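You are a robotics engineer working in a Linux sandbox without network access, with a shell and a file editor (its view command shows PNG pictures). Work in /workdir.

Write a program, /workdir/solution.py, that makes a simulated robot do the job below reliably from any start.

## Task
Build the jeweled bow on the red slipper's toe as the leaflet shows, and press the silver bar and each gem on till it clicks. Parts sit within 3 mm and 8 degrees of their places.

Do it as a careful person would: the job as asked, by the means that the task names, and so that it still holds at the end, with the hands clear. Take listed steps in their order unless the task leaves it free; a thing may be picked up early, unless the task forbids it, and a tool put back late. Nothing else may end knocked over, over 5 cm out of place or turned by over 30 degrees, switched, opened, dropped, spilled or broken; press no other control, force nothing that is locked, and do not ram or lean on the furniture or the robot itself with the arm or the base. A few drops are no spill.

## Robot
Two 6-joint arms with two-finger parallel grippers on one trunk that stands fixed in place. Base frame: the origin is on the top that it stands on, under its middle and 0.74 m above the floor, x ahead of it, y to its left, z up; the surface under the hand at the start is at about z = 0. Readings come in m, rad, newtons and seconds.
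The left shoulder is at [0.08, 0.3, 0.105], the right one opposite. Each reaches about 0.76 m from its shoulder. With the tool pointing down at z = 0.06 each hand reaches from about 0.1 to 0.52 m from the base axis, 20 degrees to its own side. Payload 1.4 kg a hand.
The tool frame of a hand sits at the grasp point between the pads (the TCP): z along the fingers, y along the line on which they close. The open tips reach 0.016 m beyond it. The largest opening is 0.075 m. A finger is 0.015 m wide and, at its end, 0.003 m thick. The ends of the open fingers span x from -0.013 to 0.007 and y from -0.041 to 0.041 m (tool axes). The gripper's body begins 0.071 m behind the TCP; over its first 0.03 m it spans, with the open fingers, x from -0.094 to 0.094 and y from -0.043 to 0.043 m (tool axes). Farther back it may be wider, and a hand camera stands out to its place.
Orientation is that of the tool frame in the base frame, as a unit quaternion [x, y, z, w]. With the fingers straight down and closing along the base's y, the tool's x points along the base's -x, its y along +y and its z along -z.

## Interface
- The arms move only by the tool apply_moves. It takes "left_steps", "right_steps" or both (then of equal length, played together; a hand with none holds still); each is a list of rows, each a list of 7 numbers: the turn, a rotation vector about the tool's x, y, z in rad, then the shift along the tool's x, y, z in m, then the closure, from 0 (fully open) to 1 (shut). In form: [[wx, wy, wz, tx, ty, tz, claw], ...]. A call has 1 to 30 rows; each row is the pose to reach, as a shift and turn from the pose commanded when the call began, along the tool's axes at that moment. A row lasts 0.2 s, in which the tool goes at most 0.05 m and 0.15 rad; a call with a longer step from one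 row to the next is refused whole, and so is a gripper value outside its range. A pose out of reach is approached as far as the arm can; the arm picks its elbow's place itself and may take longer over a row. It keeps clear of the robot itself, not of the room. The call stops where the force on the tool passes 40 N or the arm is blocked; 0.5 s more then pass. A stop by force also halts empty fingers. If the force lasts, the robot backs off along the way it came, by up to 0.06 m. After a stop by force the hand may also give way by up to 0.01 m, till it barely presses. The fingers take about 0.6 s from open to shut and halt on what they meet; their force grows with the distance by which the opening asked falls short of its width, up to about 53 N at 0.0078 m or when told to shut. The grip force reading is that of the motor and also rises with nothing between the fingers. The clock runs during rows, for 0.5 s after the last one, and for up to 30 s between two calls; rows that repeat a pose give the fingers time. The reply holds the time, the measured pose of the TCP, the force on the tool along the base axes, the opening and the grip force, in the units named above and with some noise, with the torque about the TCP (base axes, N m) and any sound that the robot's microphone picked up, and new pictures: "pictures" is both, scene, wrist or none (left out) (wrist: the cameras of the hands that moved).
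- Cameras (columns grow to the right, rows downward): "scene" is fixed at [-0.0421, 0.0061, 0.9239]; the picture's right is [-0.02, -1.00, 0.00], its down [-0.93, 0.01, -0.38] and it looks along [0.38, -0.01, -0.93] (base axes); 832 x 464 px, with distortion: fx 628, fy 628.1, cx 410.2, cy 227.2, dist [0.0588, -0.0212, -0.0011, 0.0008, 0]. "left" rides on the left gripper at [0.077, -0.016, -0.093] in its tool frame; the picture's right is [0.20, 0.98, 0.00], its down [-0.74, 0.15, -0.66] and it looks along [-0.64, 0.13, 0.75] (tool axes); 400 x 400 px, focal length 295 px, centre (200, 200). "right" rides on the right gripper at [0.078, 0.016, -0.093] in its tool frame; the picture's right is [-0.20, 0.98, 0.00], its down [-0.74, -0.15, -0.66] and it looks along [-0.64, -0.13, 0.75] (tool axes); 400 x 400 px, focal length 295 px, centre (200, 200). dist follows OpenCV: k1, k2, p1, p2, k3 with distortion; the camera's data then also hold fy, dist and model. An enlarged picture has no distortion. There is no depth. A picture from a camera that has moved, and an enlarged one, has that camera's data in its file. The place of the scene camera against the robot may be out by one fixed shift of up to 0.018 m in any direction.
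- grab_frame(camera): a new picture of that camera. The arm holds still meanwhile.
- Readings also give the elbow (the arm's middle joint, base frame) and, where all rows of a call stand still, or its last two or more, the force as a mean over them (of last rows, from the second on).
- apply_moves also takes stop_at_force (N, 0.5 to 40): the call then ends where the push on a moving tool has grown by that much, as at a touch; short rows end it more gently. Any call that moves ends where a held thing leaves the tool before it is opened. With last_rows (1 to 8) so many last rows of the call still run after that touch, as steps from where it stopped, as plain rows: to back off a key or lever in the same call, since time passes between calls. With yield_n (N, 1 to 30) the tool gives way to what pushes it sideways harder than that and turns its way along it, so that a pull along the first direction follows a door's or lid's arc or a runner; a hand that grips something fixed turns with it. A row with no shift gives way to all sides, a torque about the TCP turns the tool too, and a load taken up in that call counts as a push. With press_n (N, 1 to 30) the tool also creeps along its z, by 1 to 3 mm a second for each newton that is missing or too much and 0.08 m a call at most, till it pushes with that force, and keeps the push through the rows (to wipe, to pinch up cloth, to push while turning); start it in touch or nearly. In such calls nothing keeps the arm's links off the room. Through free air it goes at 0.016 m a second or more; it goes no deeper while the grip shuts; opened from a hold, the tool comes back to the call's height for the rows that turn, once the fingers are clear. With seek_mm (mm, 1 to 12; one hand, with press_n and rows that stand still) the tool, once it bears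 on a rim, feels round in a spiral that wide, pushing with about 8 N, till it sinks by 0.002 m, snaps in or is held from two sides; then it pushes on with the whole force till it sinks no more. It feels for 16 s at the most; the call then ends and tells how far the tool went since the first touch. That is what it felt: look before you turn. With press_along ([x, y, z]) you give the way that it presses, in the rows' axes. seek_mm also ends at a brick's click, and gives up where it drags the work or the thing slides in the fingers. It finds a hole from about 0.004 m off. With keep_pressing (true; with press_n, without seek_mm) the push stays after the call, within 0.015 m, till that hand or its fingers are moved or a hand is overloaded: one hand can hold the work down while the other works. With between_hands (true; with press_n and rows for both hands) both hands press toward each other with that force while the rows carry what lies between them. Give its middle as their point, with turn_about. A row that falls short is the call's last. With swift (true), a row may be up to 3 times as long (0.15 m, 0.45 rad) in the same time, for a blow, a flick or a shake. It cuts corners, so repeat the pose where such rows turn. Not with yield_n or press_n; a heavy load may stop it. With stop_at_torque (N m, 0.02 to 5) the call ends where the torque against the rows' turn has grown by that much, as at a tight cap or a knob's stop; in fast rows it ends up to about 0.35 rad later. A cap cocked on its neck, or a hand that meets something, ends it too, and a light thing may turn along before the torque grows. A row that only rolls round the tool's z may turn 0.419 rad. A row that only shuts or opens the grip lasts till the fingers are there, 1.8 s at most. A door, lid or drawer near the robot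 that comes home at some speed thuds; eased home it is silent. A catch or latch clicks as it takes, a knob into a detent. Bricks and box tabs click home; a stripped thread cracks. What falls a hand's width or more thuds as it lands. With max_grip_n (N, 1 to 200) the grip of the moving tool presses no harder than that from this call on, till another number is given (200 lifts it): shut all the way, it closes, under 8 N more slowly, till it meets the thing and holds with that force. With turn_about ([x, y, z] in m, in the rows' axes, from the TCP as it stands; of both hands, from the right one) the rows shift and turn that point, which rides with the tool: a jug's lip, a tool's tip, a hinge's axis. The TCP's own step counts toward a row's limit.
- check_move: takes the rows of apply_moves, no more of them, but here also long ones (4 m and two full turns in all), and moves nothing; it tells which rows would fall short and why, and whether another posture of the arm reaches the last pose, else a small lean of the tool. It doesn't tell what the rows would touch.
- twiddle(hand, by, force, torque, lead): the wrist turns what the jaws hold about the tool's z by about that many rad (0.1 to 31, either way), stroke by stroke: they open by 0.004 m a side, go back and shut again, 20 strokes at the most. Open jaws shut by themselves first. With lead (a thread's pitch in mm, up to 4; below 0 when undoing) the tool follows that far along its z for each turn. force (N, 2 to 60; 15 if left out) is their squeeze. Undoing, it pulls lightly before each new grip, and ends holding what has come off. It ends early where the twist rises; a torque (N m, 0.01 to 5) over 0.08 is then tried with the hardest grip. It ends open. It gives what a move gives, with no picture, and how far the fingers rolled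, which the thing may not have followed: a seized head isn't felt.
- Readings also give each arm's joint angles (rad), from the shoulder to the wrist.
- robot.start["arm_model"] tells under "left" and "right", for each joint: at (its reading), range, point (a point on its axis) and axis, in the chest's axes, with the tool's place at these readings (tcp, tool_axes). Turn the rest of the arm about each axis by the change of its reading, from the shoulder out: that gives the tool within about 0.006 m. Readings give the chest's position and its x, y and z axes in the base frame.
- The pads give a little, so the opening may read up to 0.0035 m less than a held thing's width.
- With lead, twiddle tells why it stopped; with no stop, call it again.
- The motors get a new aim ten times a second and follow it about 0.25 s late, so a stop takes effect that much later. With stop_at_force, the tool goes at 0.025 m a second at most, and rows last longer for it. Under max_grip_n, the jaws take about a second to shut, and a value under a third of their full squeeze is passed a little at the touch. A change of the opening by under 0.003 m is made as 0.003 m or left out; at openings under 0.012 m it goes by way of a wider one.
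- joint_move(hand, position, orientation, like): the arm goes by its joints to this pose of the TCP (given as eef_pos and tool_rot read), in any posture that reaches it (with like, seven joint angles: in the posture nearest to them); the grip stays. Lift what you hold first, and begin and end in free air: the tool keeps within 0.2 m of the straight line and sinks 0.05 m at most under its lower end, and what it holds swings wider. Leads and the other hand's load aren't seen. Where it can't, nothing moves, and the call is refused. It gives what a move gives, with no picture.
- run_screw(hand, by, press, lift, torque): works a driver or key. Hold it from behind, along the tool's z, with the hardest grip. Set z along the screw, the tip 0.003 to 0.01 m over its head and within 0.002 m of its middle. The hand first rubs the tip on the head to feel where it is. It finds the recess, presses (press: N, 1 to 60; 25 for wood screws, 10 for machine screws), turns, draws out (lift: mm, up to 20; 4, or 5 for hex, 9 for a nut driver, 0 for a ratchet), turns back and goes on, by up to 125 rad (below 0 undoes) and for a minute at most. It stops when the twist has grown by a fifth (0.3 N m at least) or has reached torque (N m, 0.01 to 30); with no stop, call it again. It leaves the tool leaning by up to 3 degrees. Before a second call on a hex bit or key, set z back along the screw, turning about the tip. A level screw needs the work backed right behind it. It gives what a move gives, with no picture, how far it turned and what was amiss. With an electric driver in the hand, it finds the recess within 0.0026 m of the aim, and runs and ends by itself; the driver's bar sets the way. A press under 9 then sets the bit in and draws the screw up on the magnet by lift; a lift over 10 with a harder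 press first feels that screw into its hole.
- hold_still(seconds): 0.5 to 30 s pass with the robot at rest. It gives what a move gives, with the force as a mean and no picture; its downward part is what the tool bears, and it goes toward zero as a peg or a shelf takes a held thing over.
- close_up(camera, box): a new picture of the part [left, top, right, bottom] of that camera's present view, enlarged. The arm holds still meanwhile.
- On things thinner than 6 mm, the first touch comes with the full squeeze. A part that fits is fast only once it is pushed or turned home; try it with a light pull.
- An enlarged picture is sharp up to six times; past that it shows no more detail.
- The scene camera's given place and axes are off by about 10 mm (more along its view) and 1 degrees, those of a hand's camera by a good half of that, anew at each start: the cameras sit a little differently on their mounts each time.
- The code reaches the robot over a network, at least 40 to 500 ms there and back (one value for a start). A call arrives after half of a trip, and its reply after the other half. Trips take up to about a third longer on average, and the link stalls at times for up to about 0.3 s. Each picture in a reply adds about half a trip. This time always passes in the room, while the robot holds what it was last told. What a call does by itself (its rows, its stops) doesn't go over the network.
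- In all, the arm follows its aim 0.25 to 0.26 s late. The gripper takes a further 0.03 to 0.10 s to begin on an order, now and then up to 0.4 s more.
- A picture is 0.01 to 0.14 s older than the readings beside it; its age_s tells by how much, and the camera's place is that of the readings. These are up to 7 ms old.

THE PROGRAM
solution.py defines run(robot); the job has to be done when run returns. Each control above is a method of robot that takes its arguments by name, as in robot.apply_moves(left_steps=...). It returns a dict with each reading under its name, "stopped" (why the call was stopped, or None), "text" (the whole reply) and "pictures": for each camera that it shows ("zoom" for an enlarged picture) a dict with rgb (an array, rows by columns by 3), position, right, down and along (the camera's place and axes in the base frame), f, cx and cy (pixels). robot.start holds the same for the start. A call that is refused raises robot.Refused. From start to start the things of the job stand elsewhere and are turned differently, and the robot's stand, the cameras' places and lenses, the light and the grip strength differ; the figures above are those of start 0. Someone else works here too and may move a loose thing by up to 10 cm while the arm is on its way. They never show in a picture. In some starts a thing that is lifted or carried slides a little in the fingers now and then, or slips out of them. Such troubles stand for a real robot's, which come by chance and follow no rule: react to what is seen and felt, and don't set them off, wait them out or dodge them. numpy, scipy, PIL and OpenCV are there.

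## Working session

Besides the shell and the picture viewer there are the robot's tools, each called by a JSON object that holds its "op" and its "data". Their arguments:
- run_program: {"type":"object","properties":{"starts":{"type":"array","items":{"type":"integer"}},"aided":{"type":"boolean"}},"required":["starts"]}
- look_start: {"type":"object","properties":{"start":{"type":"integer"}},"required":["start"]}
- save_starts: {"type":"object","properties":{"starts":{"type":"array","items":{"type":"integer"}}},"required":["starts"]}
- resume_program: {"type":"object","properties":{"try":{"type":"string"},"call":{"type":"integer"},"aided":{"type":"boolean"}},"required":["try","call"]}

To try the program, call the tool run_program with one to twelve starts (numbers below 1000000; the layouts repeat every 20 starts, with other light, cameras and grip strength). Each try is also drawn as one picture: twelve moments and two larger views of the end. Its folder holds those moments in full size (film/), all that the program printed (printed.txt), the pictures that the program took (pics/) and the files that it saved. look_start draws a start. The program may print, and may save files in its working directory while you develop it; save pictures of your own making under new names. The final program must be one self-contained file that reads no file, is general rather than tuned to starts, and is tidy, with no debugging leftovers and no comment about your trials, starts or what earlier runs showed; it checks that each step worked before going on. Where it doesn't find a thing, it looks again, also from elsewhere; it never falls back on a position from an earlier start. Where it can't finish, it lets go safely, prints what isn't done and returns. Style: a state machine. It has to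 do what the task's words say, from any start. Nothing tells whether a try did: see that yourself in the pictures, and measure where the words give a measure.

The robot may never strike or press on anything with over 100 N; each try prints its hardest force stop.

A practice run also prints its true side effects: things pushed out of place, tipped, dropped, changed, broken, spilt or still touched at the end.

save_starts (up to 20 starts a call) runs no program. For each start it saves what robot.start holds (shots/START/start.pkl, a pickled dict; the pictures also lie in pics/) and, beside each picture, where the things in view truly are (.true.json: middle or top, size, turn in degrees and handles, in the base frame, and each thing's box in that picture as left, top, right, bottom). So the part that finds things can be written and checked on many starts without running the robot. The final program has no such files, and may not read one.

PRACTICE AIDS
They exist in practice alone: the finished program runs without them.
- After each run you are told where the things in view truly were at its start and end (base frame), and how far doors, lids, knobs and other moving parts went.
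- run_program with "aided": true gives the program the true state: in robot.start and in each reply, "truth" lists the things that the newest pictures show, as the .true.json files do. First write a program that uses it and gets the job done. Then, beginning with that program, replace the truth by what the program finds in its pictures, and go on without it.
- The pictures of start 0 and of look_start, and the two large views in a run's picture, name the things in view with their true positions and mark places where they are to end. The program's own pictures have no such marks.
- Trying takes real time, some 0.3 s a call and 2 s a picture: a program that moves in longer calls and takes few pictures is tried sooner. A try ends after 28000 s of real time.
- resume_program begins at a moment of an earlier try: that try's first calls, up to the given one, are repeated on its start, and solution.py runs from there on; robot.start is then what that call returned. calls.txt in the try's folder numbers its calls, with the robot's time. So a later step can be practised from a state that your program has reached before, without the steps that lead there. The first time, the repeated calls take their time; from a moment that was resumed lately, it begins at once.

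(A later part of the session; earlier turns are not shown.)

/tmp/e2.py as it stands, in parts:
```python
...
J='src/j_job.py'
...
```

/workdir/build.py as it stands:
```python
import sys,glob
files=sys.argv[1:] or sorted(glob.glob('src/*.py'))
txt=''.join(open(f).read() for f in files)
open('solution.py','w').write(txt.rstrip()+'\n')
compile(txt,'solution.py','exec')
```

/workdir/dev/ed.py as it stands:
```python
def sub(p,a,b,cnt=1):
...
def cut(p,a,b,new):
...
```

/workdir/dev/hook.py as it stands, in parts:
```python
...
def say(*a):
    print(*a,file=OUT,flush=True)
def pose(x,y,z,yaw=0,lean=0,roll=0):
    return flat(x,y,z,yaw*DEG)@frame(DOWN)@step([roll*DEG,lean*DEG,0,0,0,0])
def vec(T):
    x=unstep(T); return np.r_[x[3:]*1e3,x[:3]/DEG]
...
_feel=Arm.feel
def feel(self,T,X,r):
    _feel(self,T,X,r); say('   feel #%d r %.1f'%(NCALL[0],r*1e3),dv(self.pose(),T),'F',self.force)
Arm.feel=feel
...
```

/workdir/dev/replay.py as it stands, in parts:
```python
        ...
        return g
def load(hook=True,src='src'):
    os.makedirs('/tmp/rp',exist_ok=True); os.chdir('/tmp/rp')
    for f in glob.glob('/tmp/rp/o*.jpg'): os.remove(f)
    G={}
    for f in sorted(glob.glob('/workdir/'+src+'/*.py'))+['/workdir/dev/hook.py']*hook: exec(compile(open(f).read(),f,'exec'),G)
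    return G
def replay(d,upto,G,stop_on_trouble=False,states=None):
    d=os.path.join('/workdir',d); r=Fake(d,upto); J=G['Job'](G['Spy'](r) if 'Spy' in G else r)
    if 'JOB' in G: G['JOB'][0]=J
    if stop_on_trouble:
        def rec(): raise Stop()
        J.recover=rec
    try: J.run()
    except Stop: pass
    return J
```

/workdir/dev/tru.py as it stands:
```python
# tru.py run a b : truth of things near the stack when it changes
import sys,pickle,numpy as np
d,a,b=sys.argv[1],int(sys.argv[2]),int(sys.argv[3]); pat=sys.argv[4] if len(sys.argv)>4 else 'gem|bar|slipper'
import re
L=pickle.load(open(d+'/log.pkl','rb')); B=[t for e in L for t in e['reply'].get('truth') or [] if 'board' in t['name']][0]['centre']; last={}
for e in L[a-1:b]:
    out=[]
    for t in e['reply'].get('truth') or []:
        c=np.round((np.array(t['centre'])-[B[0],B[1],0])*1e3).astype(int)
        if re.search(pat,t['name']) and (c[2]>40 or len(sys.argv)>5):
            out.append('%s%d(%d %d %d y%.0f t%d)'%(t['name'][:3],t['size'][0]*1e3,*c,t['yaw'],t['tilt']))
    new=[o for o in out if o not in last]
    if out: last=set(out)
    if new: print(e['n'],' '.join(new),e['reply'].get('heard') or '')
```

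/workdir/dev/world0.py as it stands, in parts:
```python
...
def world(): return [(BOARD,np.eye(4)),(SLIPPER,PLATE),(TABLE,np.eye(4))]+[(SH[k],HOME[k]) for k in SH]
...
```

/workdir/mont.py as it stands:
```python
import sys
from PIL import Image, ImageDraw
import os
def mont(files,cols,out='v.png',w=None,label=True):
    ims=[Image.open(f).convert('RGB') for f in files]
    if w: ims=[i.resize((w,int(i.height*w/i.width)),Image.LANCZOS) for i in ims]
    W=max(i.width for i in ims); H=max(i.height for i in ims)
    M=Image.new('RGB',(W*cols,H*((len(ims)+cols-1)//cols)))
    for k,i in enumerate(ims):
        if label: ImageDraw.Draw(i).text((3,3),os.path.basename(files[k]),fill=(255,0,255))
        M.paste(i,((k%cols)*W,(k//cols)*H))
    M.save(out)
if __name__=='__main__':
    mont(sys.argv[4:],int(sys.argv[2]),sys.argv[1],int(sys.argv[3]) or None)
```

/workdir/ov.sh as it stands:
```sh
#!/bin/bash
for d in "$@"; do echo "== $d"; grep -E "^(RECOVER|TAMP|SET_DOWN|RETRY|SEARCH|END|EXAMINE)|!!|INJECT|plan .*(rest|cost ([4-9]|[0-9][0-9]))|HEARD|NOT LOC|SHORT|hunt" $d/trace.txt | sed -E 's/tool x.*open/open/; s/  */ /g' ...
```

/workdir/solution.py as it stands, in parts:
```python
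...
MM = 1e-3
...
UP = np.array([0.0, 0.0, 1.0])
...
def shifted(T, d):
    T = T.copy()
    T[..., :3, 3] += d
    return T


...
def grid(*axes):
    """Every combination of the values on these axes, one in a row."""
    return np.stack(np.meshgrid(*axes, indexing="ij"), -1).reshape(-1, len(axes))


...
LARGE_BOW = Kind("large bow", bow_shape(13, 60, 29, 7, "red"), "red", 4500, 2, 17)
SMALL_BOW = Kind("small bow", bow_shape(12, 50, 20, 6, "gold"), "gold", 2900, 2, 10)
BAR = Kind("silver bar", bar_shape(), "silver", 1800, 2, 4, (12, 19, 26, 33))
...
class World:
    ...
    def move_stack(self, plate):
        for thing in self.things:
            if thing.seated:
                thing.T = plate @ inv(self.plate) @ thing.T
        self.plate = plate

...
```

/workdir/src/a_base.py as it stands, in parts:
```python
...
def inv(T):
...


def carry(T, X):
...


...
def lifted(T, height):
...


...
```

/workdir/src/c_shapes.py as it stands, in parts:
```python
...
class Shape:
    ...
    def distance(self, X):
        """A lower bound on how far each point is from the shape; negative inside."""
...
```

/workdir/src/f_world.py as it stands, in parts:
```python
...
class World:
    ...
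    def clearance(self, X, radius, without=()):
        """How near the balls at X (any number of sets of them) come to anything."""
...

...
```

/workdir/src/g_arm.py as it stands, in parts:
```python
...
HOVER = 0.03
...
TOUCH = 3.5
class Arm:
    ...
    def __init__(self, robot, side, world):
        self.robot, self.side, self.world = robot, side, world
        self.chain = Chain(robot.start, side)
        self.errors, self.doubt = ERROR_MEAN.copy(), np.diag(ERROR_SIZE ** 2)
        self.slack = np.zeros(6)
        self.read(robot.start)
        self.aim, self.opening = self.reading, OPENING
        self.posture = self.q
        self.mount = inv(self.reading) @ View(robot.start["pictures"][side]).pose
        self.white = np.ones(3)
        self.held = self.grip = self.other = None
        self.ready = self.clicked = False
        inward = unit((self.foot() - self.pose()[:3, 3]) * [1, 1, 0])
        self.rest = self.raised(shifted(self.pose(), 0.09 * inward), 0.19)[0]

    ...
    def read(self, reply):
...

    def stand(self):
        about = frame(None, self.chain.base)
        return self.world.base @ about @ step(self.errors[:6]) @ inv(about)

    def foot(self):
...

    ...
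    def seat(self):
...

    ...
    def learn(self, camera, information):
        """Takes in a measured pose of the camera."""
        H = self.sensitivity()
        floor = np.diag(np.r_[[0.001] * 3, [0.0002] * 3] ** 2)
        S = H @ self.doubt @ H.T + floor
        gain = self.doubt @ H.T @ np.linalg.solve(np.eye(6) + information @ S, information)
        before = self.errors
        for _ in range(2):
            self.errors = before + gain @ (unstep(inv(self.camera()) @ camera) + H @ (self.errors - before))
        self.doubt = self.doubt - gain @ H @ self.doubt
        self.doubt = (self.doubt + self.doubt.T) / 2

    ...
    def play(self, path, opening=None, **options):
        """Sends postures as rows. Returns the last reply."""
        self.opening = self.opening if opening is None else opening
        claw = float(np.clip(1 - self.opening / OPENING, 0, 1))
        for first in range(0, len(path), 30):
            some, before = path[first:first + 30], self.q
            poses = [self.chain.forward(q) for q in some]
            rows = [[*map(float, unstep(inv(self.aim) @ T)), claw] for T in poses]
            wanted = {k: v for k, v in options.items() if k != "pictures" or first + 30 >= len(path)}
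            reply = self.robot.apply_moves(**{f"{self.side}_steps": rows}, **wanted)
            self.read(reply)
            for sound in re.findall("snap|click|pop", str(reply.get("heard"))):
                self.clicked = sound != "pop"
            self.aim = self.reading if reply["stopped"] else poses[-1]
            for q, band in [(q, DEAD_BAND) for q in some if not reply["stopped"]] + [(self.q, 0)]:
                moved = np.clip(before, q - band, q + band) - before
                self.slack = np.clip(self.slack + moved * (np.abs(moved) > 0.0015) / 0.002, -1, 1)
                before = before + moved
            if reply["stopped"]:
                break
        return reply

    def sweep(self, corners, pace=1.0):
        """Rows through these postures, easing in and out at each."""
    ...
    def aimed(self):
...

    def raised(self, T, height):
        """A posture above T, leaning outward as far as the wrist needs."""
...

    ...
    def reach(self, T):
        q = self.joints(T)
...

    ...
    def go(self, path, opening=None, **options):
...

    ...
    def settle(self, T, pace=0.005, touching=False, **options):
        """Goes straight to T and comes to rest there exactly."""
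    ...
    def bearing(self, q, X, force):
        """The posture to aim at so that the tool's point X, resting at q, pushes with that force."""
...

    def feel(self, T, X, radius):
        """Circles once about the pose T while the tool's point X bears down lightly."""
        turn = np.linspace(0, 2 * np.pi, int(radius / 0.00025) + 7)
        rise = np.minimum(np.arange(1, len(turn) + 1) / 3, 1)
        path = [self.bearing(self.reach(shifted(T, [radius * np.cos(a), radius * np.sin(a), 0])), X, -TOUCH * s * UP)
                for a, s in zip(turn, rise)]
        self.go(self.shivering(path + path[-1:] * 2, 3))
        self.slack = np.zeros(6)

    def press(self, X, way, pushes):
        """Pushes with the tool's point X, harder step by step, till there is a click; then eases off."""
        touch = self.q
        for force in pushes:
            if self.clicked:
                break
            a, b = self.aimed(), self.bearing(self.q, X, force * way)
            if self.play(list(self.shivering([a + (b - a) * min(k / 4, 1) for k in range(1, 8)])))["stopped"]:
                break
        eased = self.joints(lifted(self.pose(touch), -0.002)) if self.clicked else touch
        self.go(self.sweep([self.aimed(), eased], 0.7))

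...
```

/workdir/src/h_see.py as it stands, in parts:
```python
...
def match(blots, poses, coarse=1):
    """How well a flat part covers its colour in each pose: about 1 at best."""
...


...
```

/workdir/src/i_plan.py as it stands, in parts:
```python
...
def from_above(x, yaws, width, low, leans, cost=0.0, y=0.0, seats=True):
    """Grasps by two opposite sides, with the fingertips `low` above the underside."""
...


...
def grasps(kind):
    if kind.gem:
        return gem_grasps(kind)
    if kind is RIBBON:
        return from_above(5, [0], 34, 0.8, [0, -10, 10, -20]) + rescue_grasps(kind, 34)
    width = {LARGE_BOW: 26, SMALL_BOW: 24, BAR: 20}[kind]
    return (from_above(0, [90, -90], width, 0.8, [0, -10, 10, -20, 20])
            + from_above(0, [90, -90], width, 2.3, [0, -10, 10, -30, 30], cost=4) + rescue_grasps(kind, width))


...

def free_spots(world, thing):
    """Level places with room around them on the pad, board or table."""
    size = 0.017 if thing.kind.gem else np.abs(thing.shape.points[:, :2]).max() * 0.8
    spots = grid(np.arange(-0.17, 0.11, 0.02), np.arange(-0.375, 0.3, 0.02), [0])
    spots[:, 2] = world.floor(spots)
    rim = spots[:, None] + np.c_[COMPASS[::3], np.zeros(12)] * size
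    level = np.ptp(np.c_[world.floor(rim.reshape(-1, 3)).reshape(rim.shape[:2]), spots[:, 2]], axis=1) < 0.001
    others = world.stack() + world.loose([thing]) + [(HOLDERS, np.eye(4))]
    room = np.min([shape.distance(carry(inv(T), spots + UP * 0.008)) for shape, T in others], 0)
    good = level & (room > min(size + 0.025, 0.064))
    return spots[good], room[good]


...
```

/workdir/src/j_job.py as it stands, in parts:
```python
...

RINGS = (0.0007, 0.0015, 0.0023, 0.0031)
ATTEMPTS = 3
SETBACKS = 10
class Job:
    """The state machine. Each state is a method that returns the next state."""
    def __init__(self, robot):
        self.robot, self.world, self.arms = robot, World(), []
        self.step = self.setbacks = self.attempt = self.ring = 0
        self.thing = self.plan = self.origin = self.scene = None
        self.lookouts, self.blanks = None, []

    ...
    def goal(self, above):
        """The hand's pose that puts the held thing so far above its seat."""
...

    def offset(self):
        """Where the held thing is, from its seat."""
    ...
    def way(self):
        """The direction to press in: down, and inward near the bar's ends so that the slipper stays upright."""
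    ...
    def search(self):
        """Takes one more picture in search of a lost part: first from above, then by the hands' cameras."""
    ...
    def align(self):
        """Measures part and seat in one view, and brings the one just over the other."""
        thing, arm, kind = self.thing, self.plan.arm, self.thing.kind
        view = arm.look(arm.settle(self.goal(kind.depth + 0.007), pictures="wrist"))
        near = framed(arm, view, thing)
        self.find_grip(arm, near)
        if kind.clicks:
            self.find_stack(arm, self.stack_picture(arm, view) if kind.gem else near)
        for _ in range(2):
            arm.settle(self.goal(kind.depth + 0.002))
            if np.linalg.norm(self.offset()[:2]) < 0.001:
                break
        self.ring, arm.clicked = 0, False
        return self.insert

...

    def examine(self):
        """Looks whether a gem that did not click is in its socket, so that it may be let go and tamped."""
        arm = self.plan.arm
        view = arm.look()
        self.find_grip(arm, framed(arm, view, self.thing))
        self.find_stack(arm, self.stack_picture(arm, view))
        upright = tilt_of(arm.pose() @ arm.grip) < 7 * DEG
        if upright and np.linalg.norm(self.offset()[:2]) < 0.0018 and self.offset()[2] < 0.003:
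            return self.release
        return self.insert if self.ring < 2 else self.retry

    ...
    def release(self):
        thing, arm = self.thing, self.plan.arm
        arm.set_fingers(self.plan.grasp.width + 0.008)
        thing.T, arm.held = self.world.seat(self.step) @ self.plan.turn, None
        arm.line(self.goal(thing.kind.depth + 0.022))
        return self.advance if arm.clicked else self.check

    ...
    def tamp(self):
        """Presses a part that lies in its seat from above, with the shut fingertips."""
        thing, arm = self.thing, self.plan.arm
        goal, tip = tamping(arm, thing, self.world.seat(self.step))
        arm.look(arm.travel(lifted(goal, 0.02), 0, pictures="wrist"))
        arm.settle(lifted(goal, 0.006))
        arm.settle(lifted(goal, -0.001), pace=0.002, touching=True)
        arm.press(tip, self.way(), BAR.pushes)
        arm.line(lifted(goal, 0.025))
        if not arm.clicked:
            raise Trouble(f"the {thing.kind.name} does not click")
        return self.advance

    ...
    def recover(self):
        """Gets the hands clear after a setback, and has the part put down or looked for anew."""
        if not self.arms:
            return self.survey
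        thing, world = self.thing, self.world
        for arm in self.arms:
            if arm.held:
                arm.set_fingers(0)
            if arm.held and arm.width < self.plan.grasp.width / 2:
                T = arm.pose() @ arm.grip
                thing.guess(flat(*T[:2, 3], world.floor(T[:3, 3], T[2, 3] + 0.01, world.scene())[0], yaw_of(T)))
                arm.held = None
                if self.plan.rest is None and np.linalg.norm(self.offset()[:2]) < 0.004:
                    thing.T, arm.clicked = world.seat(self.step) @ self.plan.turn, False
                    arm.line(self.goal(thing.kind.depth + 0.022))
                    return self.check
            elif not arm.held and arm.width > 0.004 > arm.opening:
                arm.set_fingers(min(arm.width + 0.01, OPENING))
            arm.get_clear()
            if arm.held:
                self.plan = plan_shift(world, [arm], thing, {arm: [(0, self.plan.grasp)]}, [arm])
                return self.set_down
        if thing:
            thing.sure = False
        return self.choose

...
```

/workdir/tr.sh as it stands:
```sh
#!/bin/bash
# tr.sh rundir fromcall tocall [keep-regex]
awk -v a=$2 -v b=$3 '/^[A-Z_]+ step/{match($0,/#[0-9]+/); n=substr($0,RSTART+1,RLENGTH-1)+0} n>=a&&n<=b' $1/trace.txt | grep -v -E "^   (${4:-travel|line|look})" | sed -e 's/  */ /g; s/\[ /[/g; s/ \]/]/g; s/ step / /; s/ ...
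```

```bash
cd /workdir && python3 - <<'E'
import glob,re
import numpy as np
for d in sorted(glob.glob('runs/019*')+glob.glob('runs/02[0125]*')):
    out={}; s=None
    for l in open(d+'/trace.txt'):
        m=re.match(r'([A-Z_]+) step (\d)',l)
        if m:
            s=int(m[2])
            if m[1] in('LOWER','PRESS','RETRY','EXAMINE','TAMP') and (m[1] not in ('LOWER','PRESS') or s==3): out.setdefault(s,[]).append(m[1][0])
        if l.startswith('   feel'):
            v=[float(x) for x in re.search(r'\[(.*?)\]',l)[1].split()]; out.setdefault(s,[]).append('%.1f'%-v[2])
    if out: print(d[5:].replace('start',''),' | '.join(' '.join(out[k]) for k in sorted(out))[:150])
E
```

```text
019_0 7.8 | 5.9 | 7.7 | 1.4 P | 1.6 | 1.4 | 1.6 | 1.7 | 1.2
019_12 3.9 | -0.7 4.4 | 4.1 | 2.4 P | 1.1 | 1.2 | 1.1 | 1.1 | 1.1
020_1 6.0 | 4.7 | 5.4 | 2.0 P | 1.1 | 1.0 | 1.4 E | 0.8 | 1.3 E
020_11 4.1 | 3.7 | 4.1 | 2.4 P | 1.2 | 2.1 E | 1.0 | 1.8 | 1.2
020_13 5.5 | 6.2 | 5.3 | 1.9 P | 1.2 | 1.1 | 1.1 E T | 1.2 | 1.1
020_15 5.2 | 4.3 | 3.4 | 2.7 P | 1.5 | 1.4 | 1.5 | 1.7 | 1.4
020_5 4.3 | 4.3 | 3.2 | -0.1 -0.1 -0.0 1.4 P | 0.6 | 1.4 | 1.4 | -0.2 E 0.1 | 1.0
020_8 3.8 | 2.8 | 3.0 | 2.2 P | 0.9 | 1.9 | 1.3 | 2.0 | 2.2
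021_102 5.4 | 5.7 | 5.0 | 2.5 P | 1.7 | 2.3 | 1.3 | 2.2 | 1.6
021_103 3.3 | 3.0 | 3.5 | 2.2 P | 0.9 | 1.2 | 1.5 | 1.6 | 1.1
021_104 4.0 | 5.0 | 5.5 | 2.6 P | 1.1 | 1.8 | 1.0 | 2.0 | 0.4 E T
021_106 7.4 | 5.2 | 9.4 | -0.2 1.5 P | 1.8 | 1.5 | 2.1 | 2.1 | 1.2
021_107 4.5 | 5.5 | 4.7 | 1.9 P | 1.9 | 1.6 | 1.4 | 1.7 | 1.8
021_109 4.6 | 5.9 | 5.3 | 2.1 P | 1.0 | 2.1 | 1.7 | 1.9 | 1.5
021_110 5.7 | 5.5 | 5.0 | 2.4 P | 1.2 E T | 2.1 | 0.3 E T | 1.9 | 0.5 E 0.2 E R 0.5 E 0.2 E T
021_114 5.6 | 4.6 | 4.5 | 2.8 P | 1.1 | 1.8 | 2.1 | 2.3 | 2.2
021_116 0.8 3.1 | 3.8 | 3.7 | 2.5 P | 0.8 | 2.4 | 1.5 | 2.0 | 2.0
021_117 5.4 | 4.8 | 5.6 | 2.5 P | 1.4 | 1.7 | 1.5 | 2.0 | 1.6
021_118 4.9 | 3.8 | 4.6 | 1.1 0.7 0.5 0.6 P | 1.4 | 1.9 | 1.4 | 2.4 | 1.7
021_119 5.4 | 5.8 | 4.9 | 2.4 P | 1.7 | 1.1 E 1.1 E T | 3.2 E 3.1 | 0.9 | 1.7
022_200 9.3 | 6.0 | 7.8 | 2.4 P | 0.9 | 1.2 | 1.4 | 1.6 | 1.7
022_209 5.1 | 5.0 | 5.0 | 2.6 P | 1.5 | 1.7 | 2.5 | 2.0 | 0.3
022_210 6.0 | 5.4 | 1.3 P | 1.9 | 2.1 | 1.6 | 1.7 | 1.4
022_214 4.6
022_218 5.2 | 5.4
022_219 6.2 | 5.6 | 5.2 | 2.4 P | 1.5 | 1.6
025_203 3.4
025_216 4.6 | 4.0 | 2.5 | 0.9 1.5 P
025_218 4.9 | 1.6 1.5 1.4 1.5 R 2.2 R 2.4 R 5.5 | 5.1 | 2.9 P 3.0 P 3.3 P 3.0 P R 2.8 P 2.7 P 2.8 P 2.8 P R 2.7 P 2.4 P 2.1 P 2.1 P R 2.9 P
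025_219 5.8 | 5.0
```

```bash
cd /workdir && cat dev/ed.py && python3 - <<'E'
exec(open('/workdir/dev/ed.py').read())
g='src/g_arm.py'; j='src/j_job.py'; p='src/i_plan.py'
sub(g,'''        self.held = self.grip = self.other = None
        self.ready = self.clicked = False
''','''        self.held = self.grip = self.other = self.sound = None
        self.ready = False
''')
sub(g,'''            for sound in re.findall("snap|click|pop", str(reply.get("heard"))):
                self.clicked = sound != "pop"
''','''            self.sound = [self.sound, *re.findall("snap|click|pop", str(reply.get("heard")))][-1]
''')
sub(g,'''    def stand(self):''','''    def clicked(self):
        """Whether the last sound was that of a part going home."""
        return self.sound in ("snap", "click")

    def stand(self):''')
sub(g,'''    def feel(self, T, X, radius):
        """Circles once about the pose T while the tool's point X bears down lightly."""
        turn = np.linspace(0, 2 * np.pi, int(radius / 0.00025) + 7)
        rise = np.minimum(np.arange(1, len(turn) + 1) / 3, 1)
        path = [self.bearing(self.reach(shifted(T, [radius * np.cos(a), radius * np.sin(a), 0])), X, -TOUCH * s * UP)
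                for a, s in zip(turn, rise)]
''','''    def feel(self, T, X):
        """Rubs once in a small circle about the pose T while the tool's point X bears down lightly."""
        circle = [(0.0007 * np.cos(a), 0.0007 * np.sin(a), 0) for a in np.linspace(0, 2 * np.pi, 9)]
        path = [self.bearing(self.reach(shifted(T, d)), X, -TOUCH * min(k / 3, 1) * UP) for k, d in enumerate(circle, 1)]
''')
sub(g,'''            if self.clicked:
                break''','''            if self.clicked():
                break''')
sub(g,'''if self.clicked else touch''','''if self.clicked() else touch''')
sub(p,'''    width = {LARGE_BOW: 26, SMALL_BOW: 24, BAR: 20}[kind]
    return (from_above(0, [90, -90], width, 0.8, [0, -10, 10, -20, 20])
''','''    width, low = {LARGE_BOW: (26, 0.8), SMALL_BOW: (24, 0.8), BAR: (20, 1.7)}[kind]
    return (from_above(0, [90, -90], width, low, [0, -10, 10, -20, 20])
''')
sub(j,'''RINGS = (0.0007, 0.0015, 0.0023, 0.0031)
''','''# Where a part is tried on its pins, from where they seem to be: a honeycomb, from the middle outward.
SPOTS = sorted(grid(range(-2, 3), range(-2, 3)) @ [[0, 1.3 * MM, 0], [1.13 * MM, 0.65 * MM, 0]],
               key=lambda d: np.hypot(1.2 * d[0], d[1]))[:15]
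''')
sub(j,"self.attempt = self.ring = 0","self.attempt = self.spot = 0")
cut(j,'''        for _ in range(2):
            arm.settle(self.goal(kind.depth + 0.002))''','''    def examine(self):''','''        self.spot = 0
        return self.insert

    def insert(self):
        """Feels for the socket, or at one spot after another for the pins, with a light touch."""
        arm, kind = self.plan.arm, self.thing.kind
        if self.spot == (2 if kind.gem else len(SPOTS)):
            return self.retry
        aside, arm.sound = SPOTS[0 if kind.gem else self.spot], None
        self.spot += 1
        for _ in range(2):
            arm.settle(shifted(self.goal(kind.depth + 0.002), aside))
            if np.linalg.norm((self.offset() - aside)[:2]) < 0.001:
                break
        arm.feel(shifted(self.goal(kind.depth), aside), arm.grip[:3, 3])
        sunk = kind.depth - self.offset()[2]
        if sunk < -0.003:
            return self.retry
        return self.press if kind.clicks else self.lower if sunk > 0.0015 else self.insert

    def lower(self):
        """Slides the part down the pins, if it has found them."""
        aside = self.offset() * [0.6, 0.6, 0]
        self.plan.arm.settle(shifted(self.goal(-0.001), aside), touching=True)
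        if self.offset()[2] > 0.004:
            return self.insert
        self.world.move_stack(shifted(self.world.plate, aside))
        return self.release

    def press(self):
        arm, kind = self.plan.arm, self.thing.kind
        arm.press(arm.grip[:3, 3], self.way(), kind.pushes)
        if arm.clicked():
            return self.release
        return self.examine if kind.gem or arm.sound else self.insert

''')
sub(j,'''        """Looks whether a gem that did not click is in its socket, so that it may be let go and tamped."""''','''        """Looks whether a part that has not stayed clicked is in its seat, so that it may be let go and tamped."""''')
sub(j,'''        return self.insert if self.ring < 2 else self.retry''','''        return self.insert''')
sub(j,"return self.advance if arm.clicked else self.check","return self.advance if arm.clicked() else self.check")
sub(j,"if not arm.clicked:","if not arm.clicked():")
sub(j,"thing.T, arm.clicked = world.seat(self.step) @ self.plan.turn, False","thing.T, arm.sound = world.seat(self.step) @ self.plan.turn, None")
sub(j,'''        """Measures part and seat in one view, and brings the one just over the other."""''','''        """Measures part and seat in one view."""''')
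sub('dev/hook.py','''def feel(self,T,X,r):
    _feel(self,T,X,r); say('   feel #%d r %.1f'%(NCALL[0],r*1e3),''','''def feel(self,T,X):
    _feel(self,T,X); say('   feel #%d'%NCALL[0],''')
E
grep -n "clicked\|\.ring\|RINGS" src/*.py dev/hook.py dev/inject.py; python3 build.py && python3 -c "
import solution as s,numpy as np; print(np.round(np.array(s.SPOTS)*1e3,1)[:,:2].tolist())"
```

```text
def sub(p,a,b,cnt=1):
    p=__import__('os').path.join('/workdir',p); s=open(p).read(); assert a in s,(p,a); open(p,'w').write(s.replace(a,b,cnt))
def cut(p,a,b,new):
    p=__import__('os').path.join('/workdir',p); s=open(p).read(); i=s.index(a); j=s.index(b,i) if b else len(s); open(p,'w').write(s[:i]+new+s[j:])
src/g_arm.py:69:    def clicked(self):
src/g_arm.py:343:            if self.clicked():
src/g_arm.py:348:        eased = self.joints(lifted(self.pose(touch), -0.002)) if self.clicked() else touch
src/j_job.py:322:        if arm.clicked():
src/j_job.py:327:        """Looks whether a part that has not stayed clicked is in its seat, so that it may be let go and tamped."""
src/j_job.py:350:        return self.advance if arm.clicked() else self.check
src/j_job.py:380:        if not arm.clicked():
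[[0.0, 0.0], [0.0, -1.3], [0.0, 1.3], [1.1, -0.7], [-1.1, -0.7], [1.1, 0.7], [-1.1, 0.7], [1.1, -2.0], [-1.1, -2.0], [1.1, 2.0], [-1.1, 2.0], [0.0, -2.6], [0.0, 2.6], [2.3, 0.0], [-2.3, 0.0]]
```

```bash
cd /workdir && ./tr.sh runs/025_start203 56 64 'xxx' | cut -c1-140; python3 dev/tru.py runs/025_start203 37 75 'large|slipper' all | tail -12; ls runs/025_start203/film; python3 mont.py v.png 2 760 runs/025_start203/film/11*.png runs/025_start203/film/09*.png 2>&1 | tail -1
```

```text
PICK 1 #57
 settle #58 l to [-32.7 53.8 70.8] off [-4.2 -2.4 -2.4 -0.2 0.5 0.1] F [-0.6 -0.1 -0.2] w 35.7 
 settle #59 l to [-35.5 51.7 59.3] off [-0.1 0.2 0.0 0.1 -0.0 0.1] F [0.4 0.1 0.] w 35.7 
 line #61 l to [-35.5 51.6 89.7] off [-0.4 -0.3 -3.6 -0.2 0.1 0.1] F [0. 0.6 -1.8] w 25.2 
SET_DOWN 1 #61
 !! Trouble('the left arm has no free way')
RECOVER 1 #61
SET_DOWN 1 #62
 !! Trouble('the left arm has no free way')
RECOVER 1 #62
SET_DOWN 1 #63
 !! Trouble('the left arm has no free way')
RECOVER 1 #63
SET_DOWN 1 #64
 !! Trouble('the left arm has no free way')
RECOVER 1 #64
37 lar120(-34 43 48 y-45 t149) fla82(0 0 48 y-90 t0) 
60 lar120(-33 43 49 y-45 t149) 
61 lar120(-34 42 75 y-45 t149) 
62 lar120(-34 43 75 y-45 t149) 
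63 lar120(-33 43 76 y-45 t149) 
68 lar120(-33 43 77 y-45 t149) 
71 lar120(-34 43 49 y-45 t149) 
72 lar120(-34 43 48 y-45 t149) 
00_0s.png
01_13s.png
02_33s.png
03_46s.png
04_58s.png
05_76s.png
06_92s.png
07_117s.png
08_132s.png
09_153s.png
10_189s.png
11_199s.png
```

```bash
cd /workdir && python3 - <<'E'
exec(open('/workdir/dev/ed.py').read())
sub('dev/replay.py',"def load(hook=True,src='src'):","def load(hook=True,src='src',inject=False):")
sub('dev/replay.py',"['/workdir/dev/hook.py']*hook:","[h if os.path.exists(h:='/workdir/'+src+'/hook.txt') else '/workdir/dev/hook.py']*hook+['/workdir/dev/inject.py']*inject:")
sub('dev/replay.py',"    if stop_on_trouble:","    if 'RNG' in G: G['RNG'][0]=np.random.default_rng(__import__('zlib').crc32(np.asarray(r.start['pictures']['scene']['rgb']).tobytes()))\n    if stop_on_trouble:")
s=open('dev/hook.py').read().replace("def feel(self,T,X):\n    _feel(self,T,X); say('   feel #%d'%NCALL[0],","def feel(self,T,X,r):\n    _feel(self,T,X,r); say('   feel #%d'%NCALL[0],")
open('keep/src_024/hook.txt','w').write(s)
E
cat > dev/t24.py <<'E'
import sys; sys.path.insert(0,'/workdir/dev')
from replay import *
G=load(src='keep/src_024',inject=True); J=replay('runs/025_start203',61,G); globals().update({k:v for k,v in G.items() if not k.startswith('__')})
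a=J.plan.arm; print('q',a.q,'clear',a.clearance([a.q]))
goal=a.reach(lifted(J.plan.rest@inv(a.grip),HOVER)); print('goal',goal,a.clearance([goal]), vec(a.pose(goal)))
T=a.pose()
for h in (.09,.125,.16,.2):
    up=a.raised(T,h); ov=a.raised(a.pose(goal),h); print(h,up,ov)
    if up: print('  up',a.clearance(np.linspace(a.q,up[0],8))*1e3)
    if up and ov: print('  mid',a.clearance(np.linspace(up[0],ov[0],18))*1e3); print('  down',a.clearance(np.linspace(ov[0],goal,8))*1e3)
E
python3 dev/t24.py
```

```text
Setback: the left arm was stopped: the held thing left the tool (injected)
Setback: no hand can take the large bow where it lies
Setback: the left arm has no free way
q [-0.99  0.04  2.23  1.41  1.1   1.19] clear [0.01]
goal [1.22 0.17 1.98 0.99 1.39 1.73] [-0.02] [-167.87 -333.65   48.59   44.08 -164.51    3.84]
0.09 [array([-0.99,  0.04,  2.22,  1.43,  1.1 ,  1.19])] [array([1.22, 0.13, 1.86, 1.16, 1.38, 1.72])]
  up [10.97 11.52 11.64 11.63 12.11 12.66 13.22 13.77]
  mid [ 13.77   9.25   3.17  -2.44  -3.81   1.83  -3.18   1.65  15.14  19.43  26.56  32.78  29.73  35.95  36.24  28.5    1.3  -20.54]
  down [-20.54 -21.73 -22.14 -21.86 -21.56 -20.74 -19.22 -17.11]
0.125 [array([-1.03, -0.09,  2.19,  1.5 ,  1.03,  1.09])] [array([1.22, 0.12, 1.74, 1.3 , 1.38, 1.72])]
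  up [10.97 15.07 19.01 22.36 25.09 28.7  30.   30.19]
  mid [ 30.19  27.5   24.5   20.13  20.23  22.48  22.85  22.32  31.61  44.68  49.7   34.35  30.37  52.47  64.55  36.04   7.94 -17.43]
  down [-17.43 -14.51 -11.9  -16.63 -19.32 -19.91 -19.64 -17.11]
0.16 [array([-1.17, -0.25,  2.24,  1.49,  0.81,  0.82])] [array([1.22, 0.12, 1.6 , 1.44, 1.38, 1.72])]
  up [10.97 18.89 24.33 29.64 32.62 35.14 40.31 43.91]
  mid [43.91 43.78 45.16 41.68 44.04 50.66 44.65 54.56 56.55 59.11 59.86 66.12 30.2  50.55 68.   40.16 13.39 -9.29]
  down [ -9.29 -13.1  -12.49  -9.51 -12.05 -17.14 -18.87 -17.11]
0.2 [] [array([1.19, 0.01, 1.59, 1.41, 1.34, 1.71])]
```

```bash
cd /workdir && ls runs/025_start219/ | grep -E "o0(2[6-9]|3[0-9])" | tr '\n' ' '; python3 dev/tru.py runs/025_start219 80 100 'small|large|ribbon' all | tail -5;  python3 dev/tru.py runs/025_start216 182 225 'square' all | tail -5; python3 dev/tru.py runs/025_start218 237 286 'square' all | tail -5; ./tr.sh runs/025_start218 239 249 xxx | cut -c1-140
```

```text
o026_look.jpg o027_held.jpg o028_look.jpg o029_stack.jpg o030_look.jpg o031_thing.jpg o032_look.jpg o033_thing.jpg o034_look.jpg o035_thing.jpg o036_look.jpg o037_thing.jpg o038_look.jpg o039_thing.jpg 80 rib80(-83 2 65 y-91 t0) lar120(-63 1 71 y-91 t0) sma100(75 -190 23 y-90 t0) 
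83 sma100(74 -189 54 y-90 t0) 
84 sma100(-22 -33 117 y-91 t1) 
85 lar120(-62 1 71 y-92 t0) sma100(-29 -33 56 y-88 t14) 
182 squ16(-28 -130 46 y143 t1) 
183 squ16(17 -26 117 y91 t0) 
184 squ16(-59 -21 25 y52 t90) 
237 squ16(-46 -12 118 y-169 t0) 
238 squ16(88 2 23 y-150 t180) 
RECOVER 4 #239
LOCATE 4 #240
 travel #241 l to [-43.7 -13.2 126.4] off [-0.3 -1.9 1.8 0.2 -0.3 -0.3] F [1.9 -2.2 2.2] w 50.3 
 look o065 left 0.8 220 moved [0.0 -0.5 0. -0.0 -0.1 -0.2] 
 travel #242 l to [-4.7 137.0 192.4] off [-1.0 -4.3 0.7 -0.7 -0.4 -1.4] F [-0.2 -1.4 -0.9] w 50.3 
 travel #245 r to [-24.5 -138.5 150.2] off [-1.3 -5.2 -0.2 -0.6 -0.2 0.0] F [-4.1 -3.3 -1.7] w 50.2 
 look o066 right 0.8 219 moved [1.0 10.7 1.8 0.9 -2. 2.1] 
 travel #247 r to [-127.1 27.8 105.7] off [0.7 -0.3 5.2 0.4 0.4 -0.0] F [-1. -4.6 0.4] w 50.2 
 look o067 right 1.0 249 moved [7.0 3.1 -6.3 -1.9 -1.0 0.1] 
 travel #248 r to [62.1 -33.3 76.0] off [-3.3 -4.2 0.2 -0.5 0.3 -0.1] F [-2.9 -4.7 -1.1] w 50.2 
 look o068 right 0.8 155 moved [-0.7 -0.1 1.4 0.0 0.0 -0.1] 
THINK 4 #248
 !! Trouble('no hand can take the red gem where it lies')
RECOVER 4 #248
LOCATE 4 #248
SEARCH 4 #248
 travel #249 r to [-3.7 -459.2 194.5] off [2.8 2.1 -1.1 -0.3 -0.1 0.1] F [4. 0.6 2.] w 50.2 
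```

```bash
cd /workdir && python3 - <<'E'
exec(open('/workdir/dev/ed.py').read())
p='src/i_plan.py'
sub(p,'''def free_spots(world, thing):
    """Level places with room around them on the pad, board or table."""''','''def free_spots(world, arm, thing):
    """Level places on the pad, board or table with room around them, away from the robot's body."""''')
sub(p,'''    room = np.min([shape.distance(carry(inv(T), spots + UP * 0.008)) for shape, T in others], 0)
''','''    room = np.min([shape.distance(carry(inv(T), spots + UP * 0.008)) for shape, T in others]
                  + [np.hypot(*(spots - X).T[:2]) - 0.085 for X in (world.base[:3, 3], arm.foot(), arm.other.foot())], 0)
''')
sub(p,"free_spots(world, thing)","free_spots(world, arms[0], thing)")
E
cat > dev/inject2.py <<'E'

# ---- dev: wrong estimates of the pins, bar let go unpressed
import os, zlib
RNG=[None]; DONE=set()
_align=Job.align
def align(self):
    nxt=_align(self)
    if self.step<4 and self.step not in DONE and RNG[0].random()<.6:
        a,r=RNG[0].uniform(0,6.28),RNG[0].uniform(.001,.0025); d=np.array([r*np.cos(a),r*np.sin(a),0]); self.world.move_stack(shifted(self.world.plate,d)); say('   INJECT plate error',d*1e3)
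    DONE.add(self.step); return nxt
Job.align=align
_jpress=Job.press
def jpress(self):
    if self.step==3 and 'tamp' not in DONE and self.offset()[2]<.0022:
        DONE.add('tamp')
        if RNG[0].random()<.6: say('   INJECT pop'); self.plan.arm.sound='pop'; self.plan.arm.go(self.plan.arm.sweep([self.plan.arm.aimed(),self.plan.arm.q],.7)); return self.examine
    return _jpress(self)
Job.press=jpress
_run=run
def run(robot):
    seed=zlib.crc32(np.asarray(robot.start['pictures']['scene']['rgb']).tobytes()); RNG[0]=np.random.default_rng(seed); _run(robot)
E
cat > res.py <<'E'
# compact note helper: nothing yet
E
rm res.py; python3 build.py src/*.py dev/hook.py dev/inject2.py && python3 -c "import solution"
```

```text
(no output)
```

{"op": "run_program", "data": {"starts": [218,301,313,315], "aided": true}}

```text
start 218: the program ran to its end; ended at 534 s after 217 calls; force stops 0; side effects: none; picture: runs/026_start218/film.png
truly, at the start (base frame, m): ribbon tail piece middle [0.245, 0.285, 0.023], turned -90.0 degrees; large bow middle [0.375, 0.35, 0.024], turned -90.0 degrees; small bow middle [0.385, -0.03, 0.023], turned -90.0 degrees; setting bar middle [0.26, 0.38, 0.024], turned 0.0 degrees; square gem middle [0.361, 0.073, 0.018], turned -108.0 degrees; round gem middle [0.193, -0.02, 0.018], turned 57.0 degrees; round gem middle [0.235, -0.058, 0.021], turned 127.0 degrees; round gem middle [0.261, -0.103, 0.018], turned 77.0 degrees; round gem middle [0.427, 0.001, 0.018], turned 28.0 degrees; flat glitter slipper middle [0.31, 0.16, 0.048], turned -90.0 degrees; bow work board middle [0.31, 0.16, 0.014], turned -90.0 degrees; bow leaflet middle [0.571, 0.08, 0.133], turned -88.0 degrees
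truly, at the end (base frame, m): ribbon tail piece middle [0.229, 0.162, 0.064], turned -90.0 degrees; large bow middle [0.248, 0.162, 0.07], turned 90.0 degrees; small bow middle [0.249, 0.162, 0.077], turned -90.0 degrees; setting bar middle [0.248, 0.162, 0.085], turned -92.0 degrees; square gem middle [0.248, 0.162, 0.092], turned 178.0 degrees; round gem middle [0.248, 0.142, 0.092], turned 13.0 degrees; round gem middle [0.249, 0.181, 0.092], turned -18.0 degrees; round gem middle [0.247, 0.125, 0.092], turned -46.0 degrees; round gem middle [0.25, 0.199, 0.092], turned 45.0 degrees; flat glitter slipper middle [0.311, 0.161, 0.048], turned -91.0 degrees; bow work board middle [0.31, 0.16, 0.014], turned -90.0 degrees; bow leaflet middle [0.571, 0.08, 0.133], turned -88.0 degrees

start 301: the program ran to its end; ended at 753 s after 326 calls; force stops 0; side effects: none; picture: runs/026_start301/film.png
truly, at the start (base frame, m): ribbon tail piece middle [0.295, 0.285, 0.023], turned -90.0 degrees; large bow middle [0.425, 0.35, 0.024], turned -90.0 degrees; small bow middle [0.435, -0.03, 0.023], turned -90.0 degrees; setting bar middle [0.31, 0.38, 0.024], turned 0.0 degrees; square gem middle [0.464, 0.072, 0.018], turned -28.0 degrees; round gem middle [0.374, -0.11, 0.018], turned 36.0 degrees; round gem middle [0.256, -0.074, 0.021], turned 160.0 degrees; round gem middle [0.232, -0.037, 0.006], turned -79.0 degrees; round gem middle [0.376, 0.034, 0.018], turned 90.0 degrees; flat glitter slipper middle [0.36, 0.16, 0.048], turned -90.0 degrees; bow work board middle [0.36, 0.16, 0.014], turned -90.0 degrees; bow leaflet middle [0.611, 0.13, 0.133], turned -92.0 degrees
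truly, at the end (base frame, m): ribbon tail piece middle [0.278, 0.161, 0.064], turned -90.0 degrees; large bow middle [0.298, 0.16, 0.07], turned 90.0 degrees; small bow middle [0.298, 0.16, 0.077], turned -90.0 degrees; setting bar middle [0.298, 0.16, 0.085], turned -90.0 degrees; square gem middle [0.298, 0.16, 0.092], turned -90.0 degrees; round gem middle [0.298, 0.18, 0.092], turned 1.0 degrees; round gem middle [0.298, 0.141, 0.092], turned 46.0 degrees; round gem middle [0.298, 0.123, 0.092], turned -106.0 degrees; round gem middle [0.298, 0.197, 0.092], turned -105.0 degrees; flat glitter slipper middle [0.36, 0.16, 0.048], turned -90.0 degrees; bow work board middle [0.36, 0.16, 0.014], turned -90.0 degrees; bow leaflet middle [0.611, 0.13, 0.133], turned -92.0 degrees

start 313: the program ran to its end; ended at 786 s after 307 calls; force stops 0; side effects: none; picture: runs/026_start313/film.png
truly, at the start (base frame, m): ribbon tail piece middle [0.295, 0.335, 0.023], turned -90.0 degrees; large bow middle [0.425, 0.4, 0.024], turned -90.0 degrees; small bow middle [0.435, 0.02, 0.023], turned -90.0 degrees; setting bar middle [0.31, 0.43, 0.024], turned 0.0 degrees; square gem middle [0.351, 0.031, 0.021], turned 41.0 degrees; round gem middle [0.389, -0.025, 0.018], turned -8.0 degrees; round gem middle [0.402, -0.129, 0.006], turned 6.0 degrees; round gem middle [0.225, -0.061, 0.006], turned 57.0 degrees; flat glitter slipper middle [0.36, 0.21, 0.048], turned -90.0 degrees; bow work board middle [0.36, 0.21, 0.014], turned -90.0 degrees; bow leaflet middle [0.615, 0.158, 0.133], turned -91.0 degrees
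truly, at the end (base frame, m): ribbon tail piece middle [0.282, 0.21, 0.064], turned -91.0 degrees; large bow middle [0.302, 0.209, 0.07], turned -91.0 degrees; small bow middle [0.302, 0.21, 0.077], turned -90.0 degrees; setting bar middle [0.302, 0.21, 0.085], turned -90.0 degrees; square gem middle [0.302, 0.21, 0.092], turned 0.0 degrees; round gem middle [0.302, 0.19, 0.092], turned -165.0 degrees; round gem middle [0.302, 0.229, 0.092], turned -17.0 degrees; round gem middle [0.302, 0.247, 0.092], turned 136.0 degrees; round gem middle [0.302, 0.173, 0.092], turned 133.0 degrees; flat glitter slipper middle [0.364, 0.209, 0.048], turned -90.0 degrees; bow work board middle [0.36, 0.21, 0.014], turned -90.0 degrees; bow leaflet middle [0.616, 0.158, 0.133], turned -90.0 degrees
Setback: the fingers do not get round the blue gem

start 315: the program ran to its end; ended at 763 s after 334 calls; force stops 0; side effects: none; picture: runs/026_start315/film.png
truly, at the start (base frame, m): ribbon tail piece middle [0.245, 0.435, 0.023], turned -90.0 degrees; large bow middle [0.375, 0.5, 0.024], turned -90.0 degrees; small bow middle [0.385, 0.12, 0.023], turned -90.0 degrees; setting bar middle [0.26, 0.53, 0.024], turned 0.0 degrees; square gem middle [0.458, 0.251, 0.006], turned 177.0 degrees; round gem middle [0.201, 0.178, 0.02], turned -109.0 degrees; round gem middle [0.211, 0.219, 0.02], turned -82.0 degrees; round gem middle [0.237, 0.107, 0.021], turned -109.0 degrees; round gem middle [0.451, 0.481, 0.006], turned 75.0 degrees; flat glitter slipper middle [0.31, 0.31, 0.048], turned -90.0 degrees; bow work board middle [0.31, 0.31, 0.014], turned -90.0 degrees
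truly, at the end (base frame, m): ribbon tail piece middle [0.229, 0.31, 0.064], turned -90.0 degrees; large bow middle [0.249, 0.31, 0.07], turned -90.0 degrees; small bow middle [0.249, 0.31, 0.077], turned -90.0 degrees; setting bar middle [0.249, 0.31, 0.085], turned -91.0 degrees; square gem middle [0.249, 0.31, 0.092], turned 0.0 degrees; round gem middle [0.249, 0.291, 0.092], turned 133.0 degrees; round gem middle [0.249, 0.33, 0.092], turned 74.0 degrees; round gem middle [0.25, 0.347, 0.092], turned -76.0 degrees; round gem middle [0.249, 0.273, 0.092], turned -77.0 degrees; flat glitter slipper middle [0.311, 0.31, 0.048], turned -90.0 degrees; bow work board middle [0.31, 0.31, 0.014], turned -90.0 degrees
```

```bash
cd /workdir; ./ov.sh runs/026_start*; for d in runs/026*; do awk '/^[A-Z_]+ step/{st=$1; s=$3} /^   held/ && st=="ALIGN"{ sub(/.* at /,""); gsub(/[][]/,""); printf "%s:%.1f ",s,$3} END{print ""}' $d/trace.txt; awk '/^(PRESS|TAMP) step/{s=$3; n=0} /^     push/{n++; if($0~/snap|pop/){printf "%s:%d%s ",s,n,($0~/pop/?"P":"")}} END{print ""}' $d/trace.txt; done
```

```text
== runs/026_start218
 INJECT plate error [ 1. -0.32 0. ]
 INJECT pop
EXAMINE step 3 #78 t 192
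TAMP step 3 #85 t 200
SEARCH step 5 #113 t 264
SEARCH step 5 #115 t 269
SEARCH step 5 #116 t 275
SEARCH step 5 #117 t 278
SEARCH step 5 #118 t 281
SEARCH step 5 #119 t 284
EXAMINE step 7 #183 t 442
 #187 HEARD snap STOPPED None w 20.2
END step 9 calls 217 pics 84 t 534.0 cpu 35 real 815
inserts: 1 1 1 1 1 1 1 1 1
== runs/026_start301
 plan left cost 6.0 open 34 seat x [-0. 0.94 -0.34] 0.1s
 INJECT plate error [ 1.53 -1.67 0. ]
 INJECT plate error [-2.31 -0.65 0. ]
 INJECT pop
EXAMINE step 3 #104 t 246
TAMP step 3 #111 t 252
EXAMINE step 5 #171 t 394
EXAMINE step 5 #180 t 410
TAMP step 5 #187 t 416
 plan right cost 22.8 open 21 rest [ -65.6 -139.4 22.9] tilt 95 0.6s
SET_DOWN step 7 #232 t 523
 plan left cost 6.7 open 21 rest [ -71.4 -135.81 17.2 ] tilt 15 1.2s
SET_DOWN step 7 #252 t 575
 plan right cost 6.9 open 21 rest [ -69.58 -236.56 17.2 ] tilt 15 0.8s
SET_DOWN step 8 #293 t 672
END step 9 calls 326 pics 102 t 752.8 cpu 46 real 1238
inserts: 1 1 5 3 1 2 1 1 1
== runs/026_start313
 INJECT plate error [0.19 1.71 0. ]
 INJECT plate error [-1.01 1.75 0. ]
 INJECT plate error [-0.32 1.83 0. ]
 plan left cost 6.3 open 24 seat x [ 0. 0.87 -0.5 ] 0.4s
EXAMINE step 5 #133 t 323
TAMP step 5 #140 t 332
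SEARCH step 8 #198 t 485
SEARCH step 8 #200 t 490
SEARCH step 8 #201 t 495
SEARCH step 8 #202 t 498
 look o071 right 0.00 0 moved [ 0.13 0.2 -0.03 0.02 -0. 0.04] NOT LOCATED
SEARCH step 8 #203 t 501
 look o072 right 0.00 0 moved [ 0.01 0.01 -0. 0. -0. 0. ] NOT LOCATED
SEARCH step 8 #204 t 504
SEARCH step 8 #206 t 513
SEARCH step 8 #207 t 516
SEARCH step 8 #208 t 519
 look o076 right 0.00 0 moved [ 0. 0.01 -0. 0. -0. 0. ] NOT LOCATED
SEARCH step 8 #210 t 530
 plan left cost 22.1 open 21 rest [ -71.61 -161.01 22.9 ] tilt 95 0.4s
 !! Trouble('the fingers do not get round the blue gem')
RECOVER step 8 #227 t 584
 plan left cost 22.7 open 21 rest [ -71.61 -161.01 22.9 ] tilt 95 0.4s
SET_DOWN step 8 #245 t 631
 plan left cost 21.2 open 21 rest [ -65.6 -159.4 22.9] tilt 95 0.9s
SET_DOWN step 8 #260 t 666
 plan left cost 3.6 open 21 rest [ -71.4 -155.81 17.2 ] tilt 15 1.2s
SET_DOWN step 8 #274 t 697
END step 9 calls 307 pics 115 t 785.5 cpu 51 real 1171
inserts: 1 1 1 2 1 1 1 1 1
== runs/026_start315
 INJECT plate error [-0.32 2.27 0. ]
 INJECT plate error [-2.23 0.2 0. ]
 INJECT plate error [-0.94 1.54 0. ]
 INJECT plate error [1.98 0.54 0. ]
 plan left cost 35.5 open 24 rest [ -31.33 -139.95 27.56] tilt 125 0.6s
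SET_DOWN step 4 #108 t 245
 plan left cost 21.7 open 24 rest [ -24.61 -138.11 24.61] tilt 95 0.6s
SET_DOWN step 4 #125 t 291
 plan left cost 4.3 open 24 rest [ -31.4 -135.81 17.63] tilt 15 0.5s
SET_DOWN step 4 #139 t 320
 plan left cost 2.3 open 24 rest [ -30. -135. 15.9] tilt 0 1.1s
SET_DOWN step 5 #178 t 411
 plan left cost 1.5 open 24 rest [ -30. -135. 15.9] tilt 0 1.3s
SET_DOWN step 6 #219 t 505
 plan left cost 25.4 open 21 rest [ -33.02 -200.23 24.16] tilt 105 1.0s
SET_DOWN step 8 #276 t 630
 plan left cost 3.1 open 21 rest [ -51.4 -215.81 17.2 ] tilt 15 1.0s
SET_DOWN step 8 #293 t 674
EXAMINE step 8 #322 t 740
END step 9 calls 334 pics 118 t 762.7 cpu 62 real 1213
inserts: 1 1 1 3 1 1 1 1 2
0:17.4 1:19.5 2:16.9 3:17.8 4:19.9 5:20.5 5:22.1 6:20.1 6:20.0 7:20.5 8:20.1 
3:3 4:2 5:2 6:2 8:2 
0:17.5 1:20.8 2:18.2 3:17.1 4:22.8 5:22.3 6:19.7 7:20.8 8:23.2 
3:3 4:2 5:2 6:2 7:2 8:2 
0:18.0 1:16.6 2:18.1 3:18.2 4:21.7 5:21.1 6:23.8 7:21.3 7:21.5 8:24.0 
3:3 4:2 5:2 5:3P 5:2 6:2 7:2 8:2 
0:17.4 1:17.2 2:18.3 2:18.9 3:19.6 4:21.9 5:22.1 5:23.2 6:21.3 7:21.4 8:22.7 
3:3 4:2 5:2 6:2 7:2 8:2 
```

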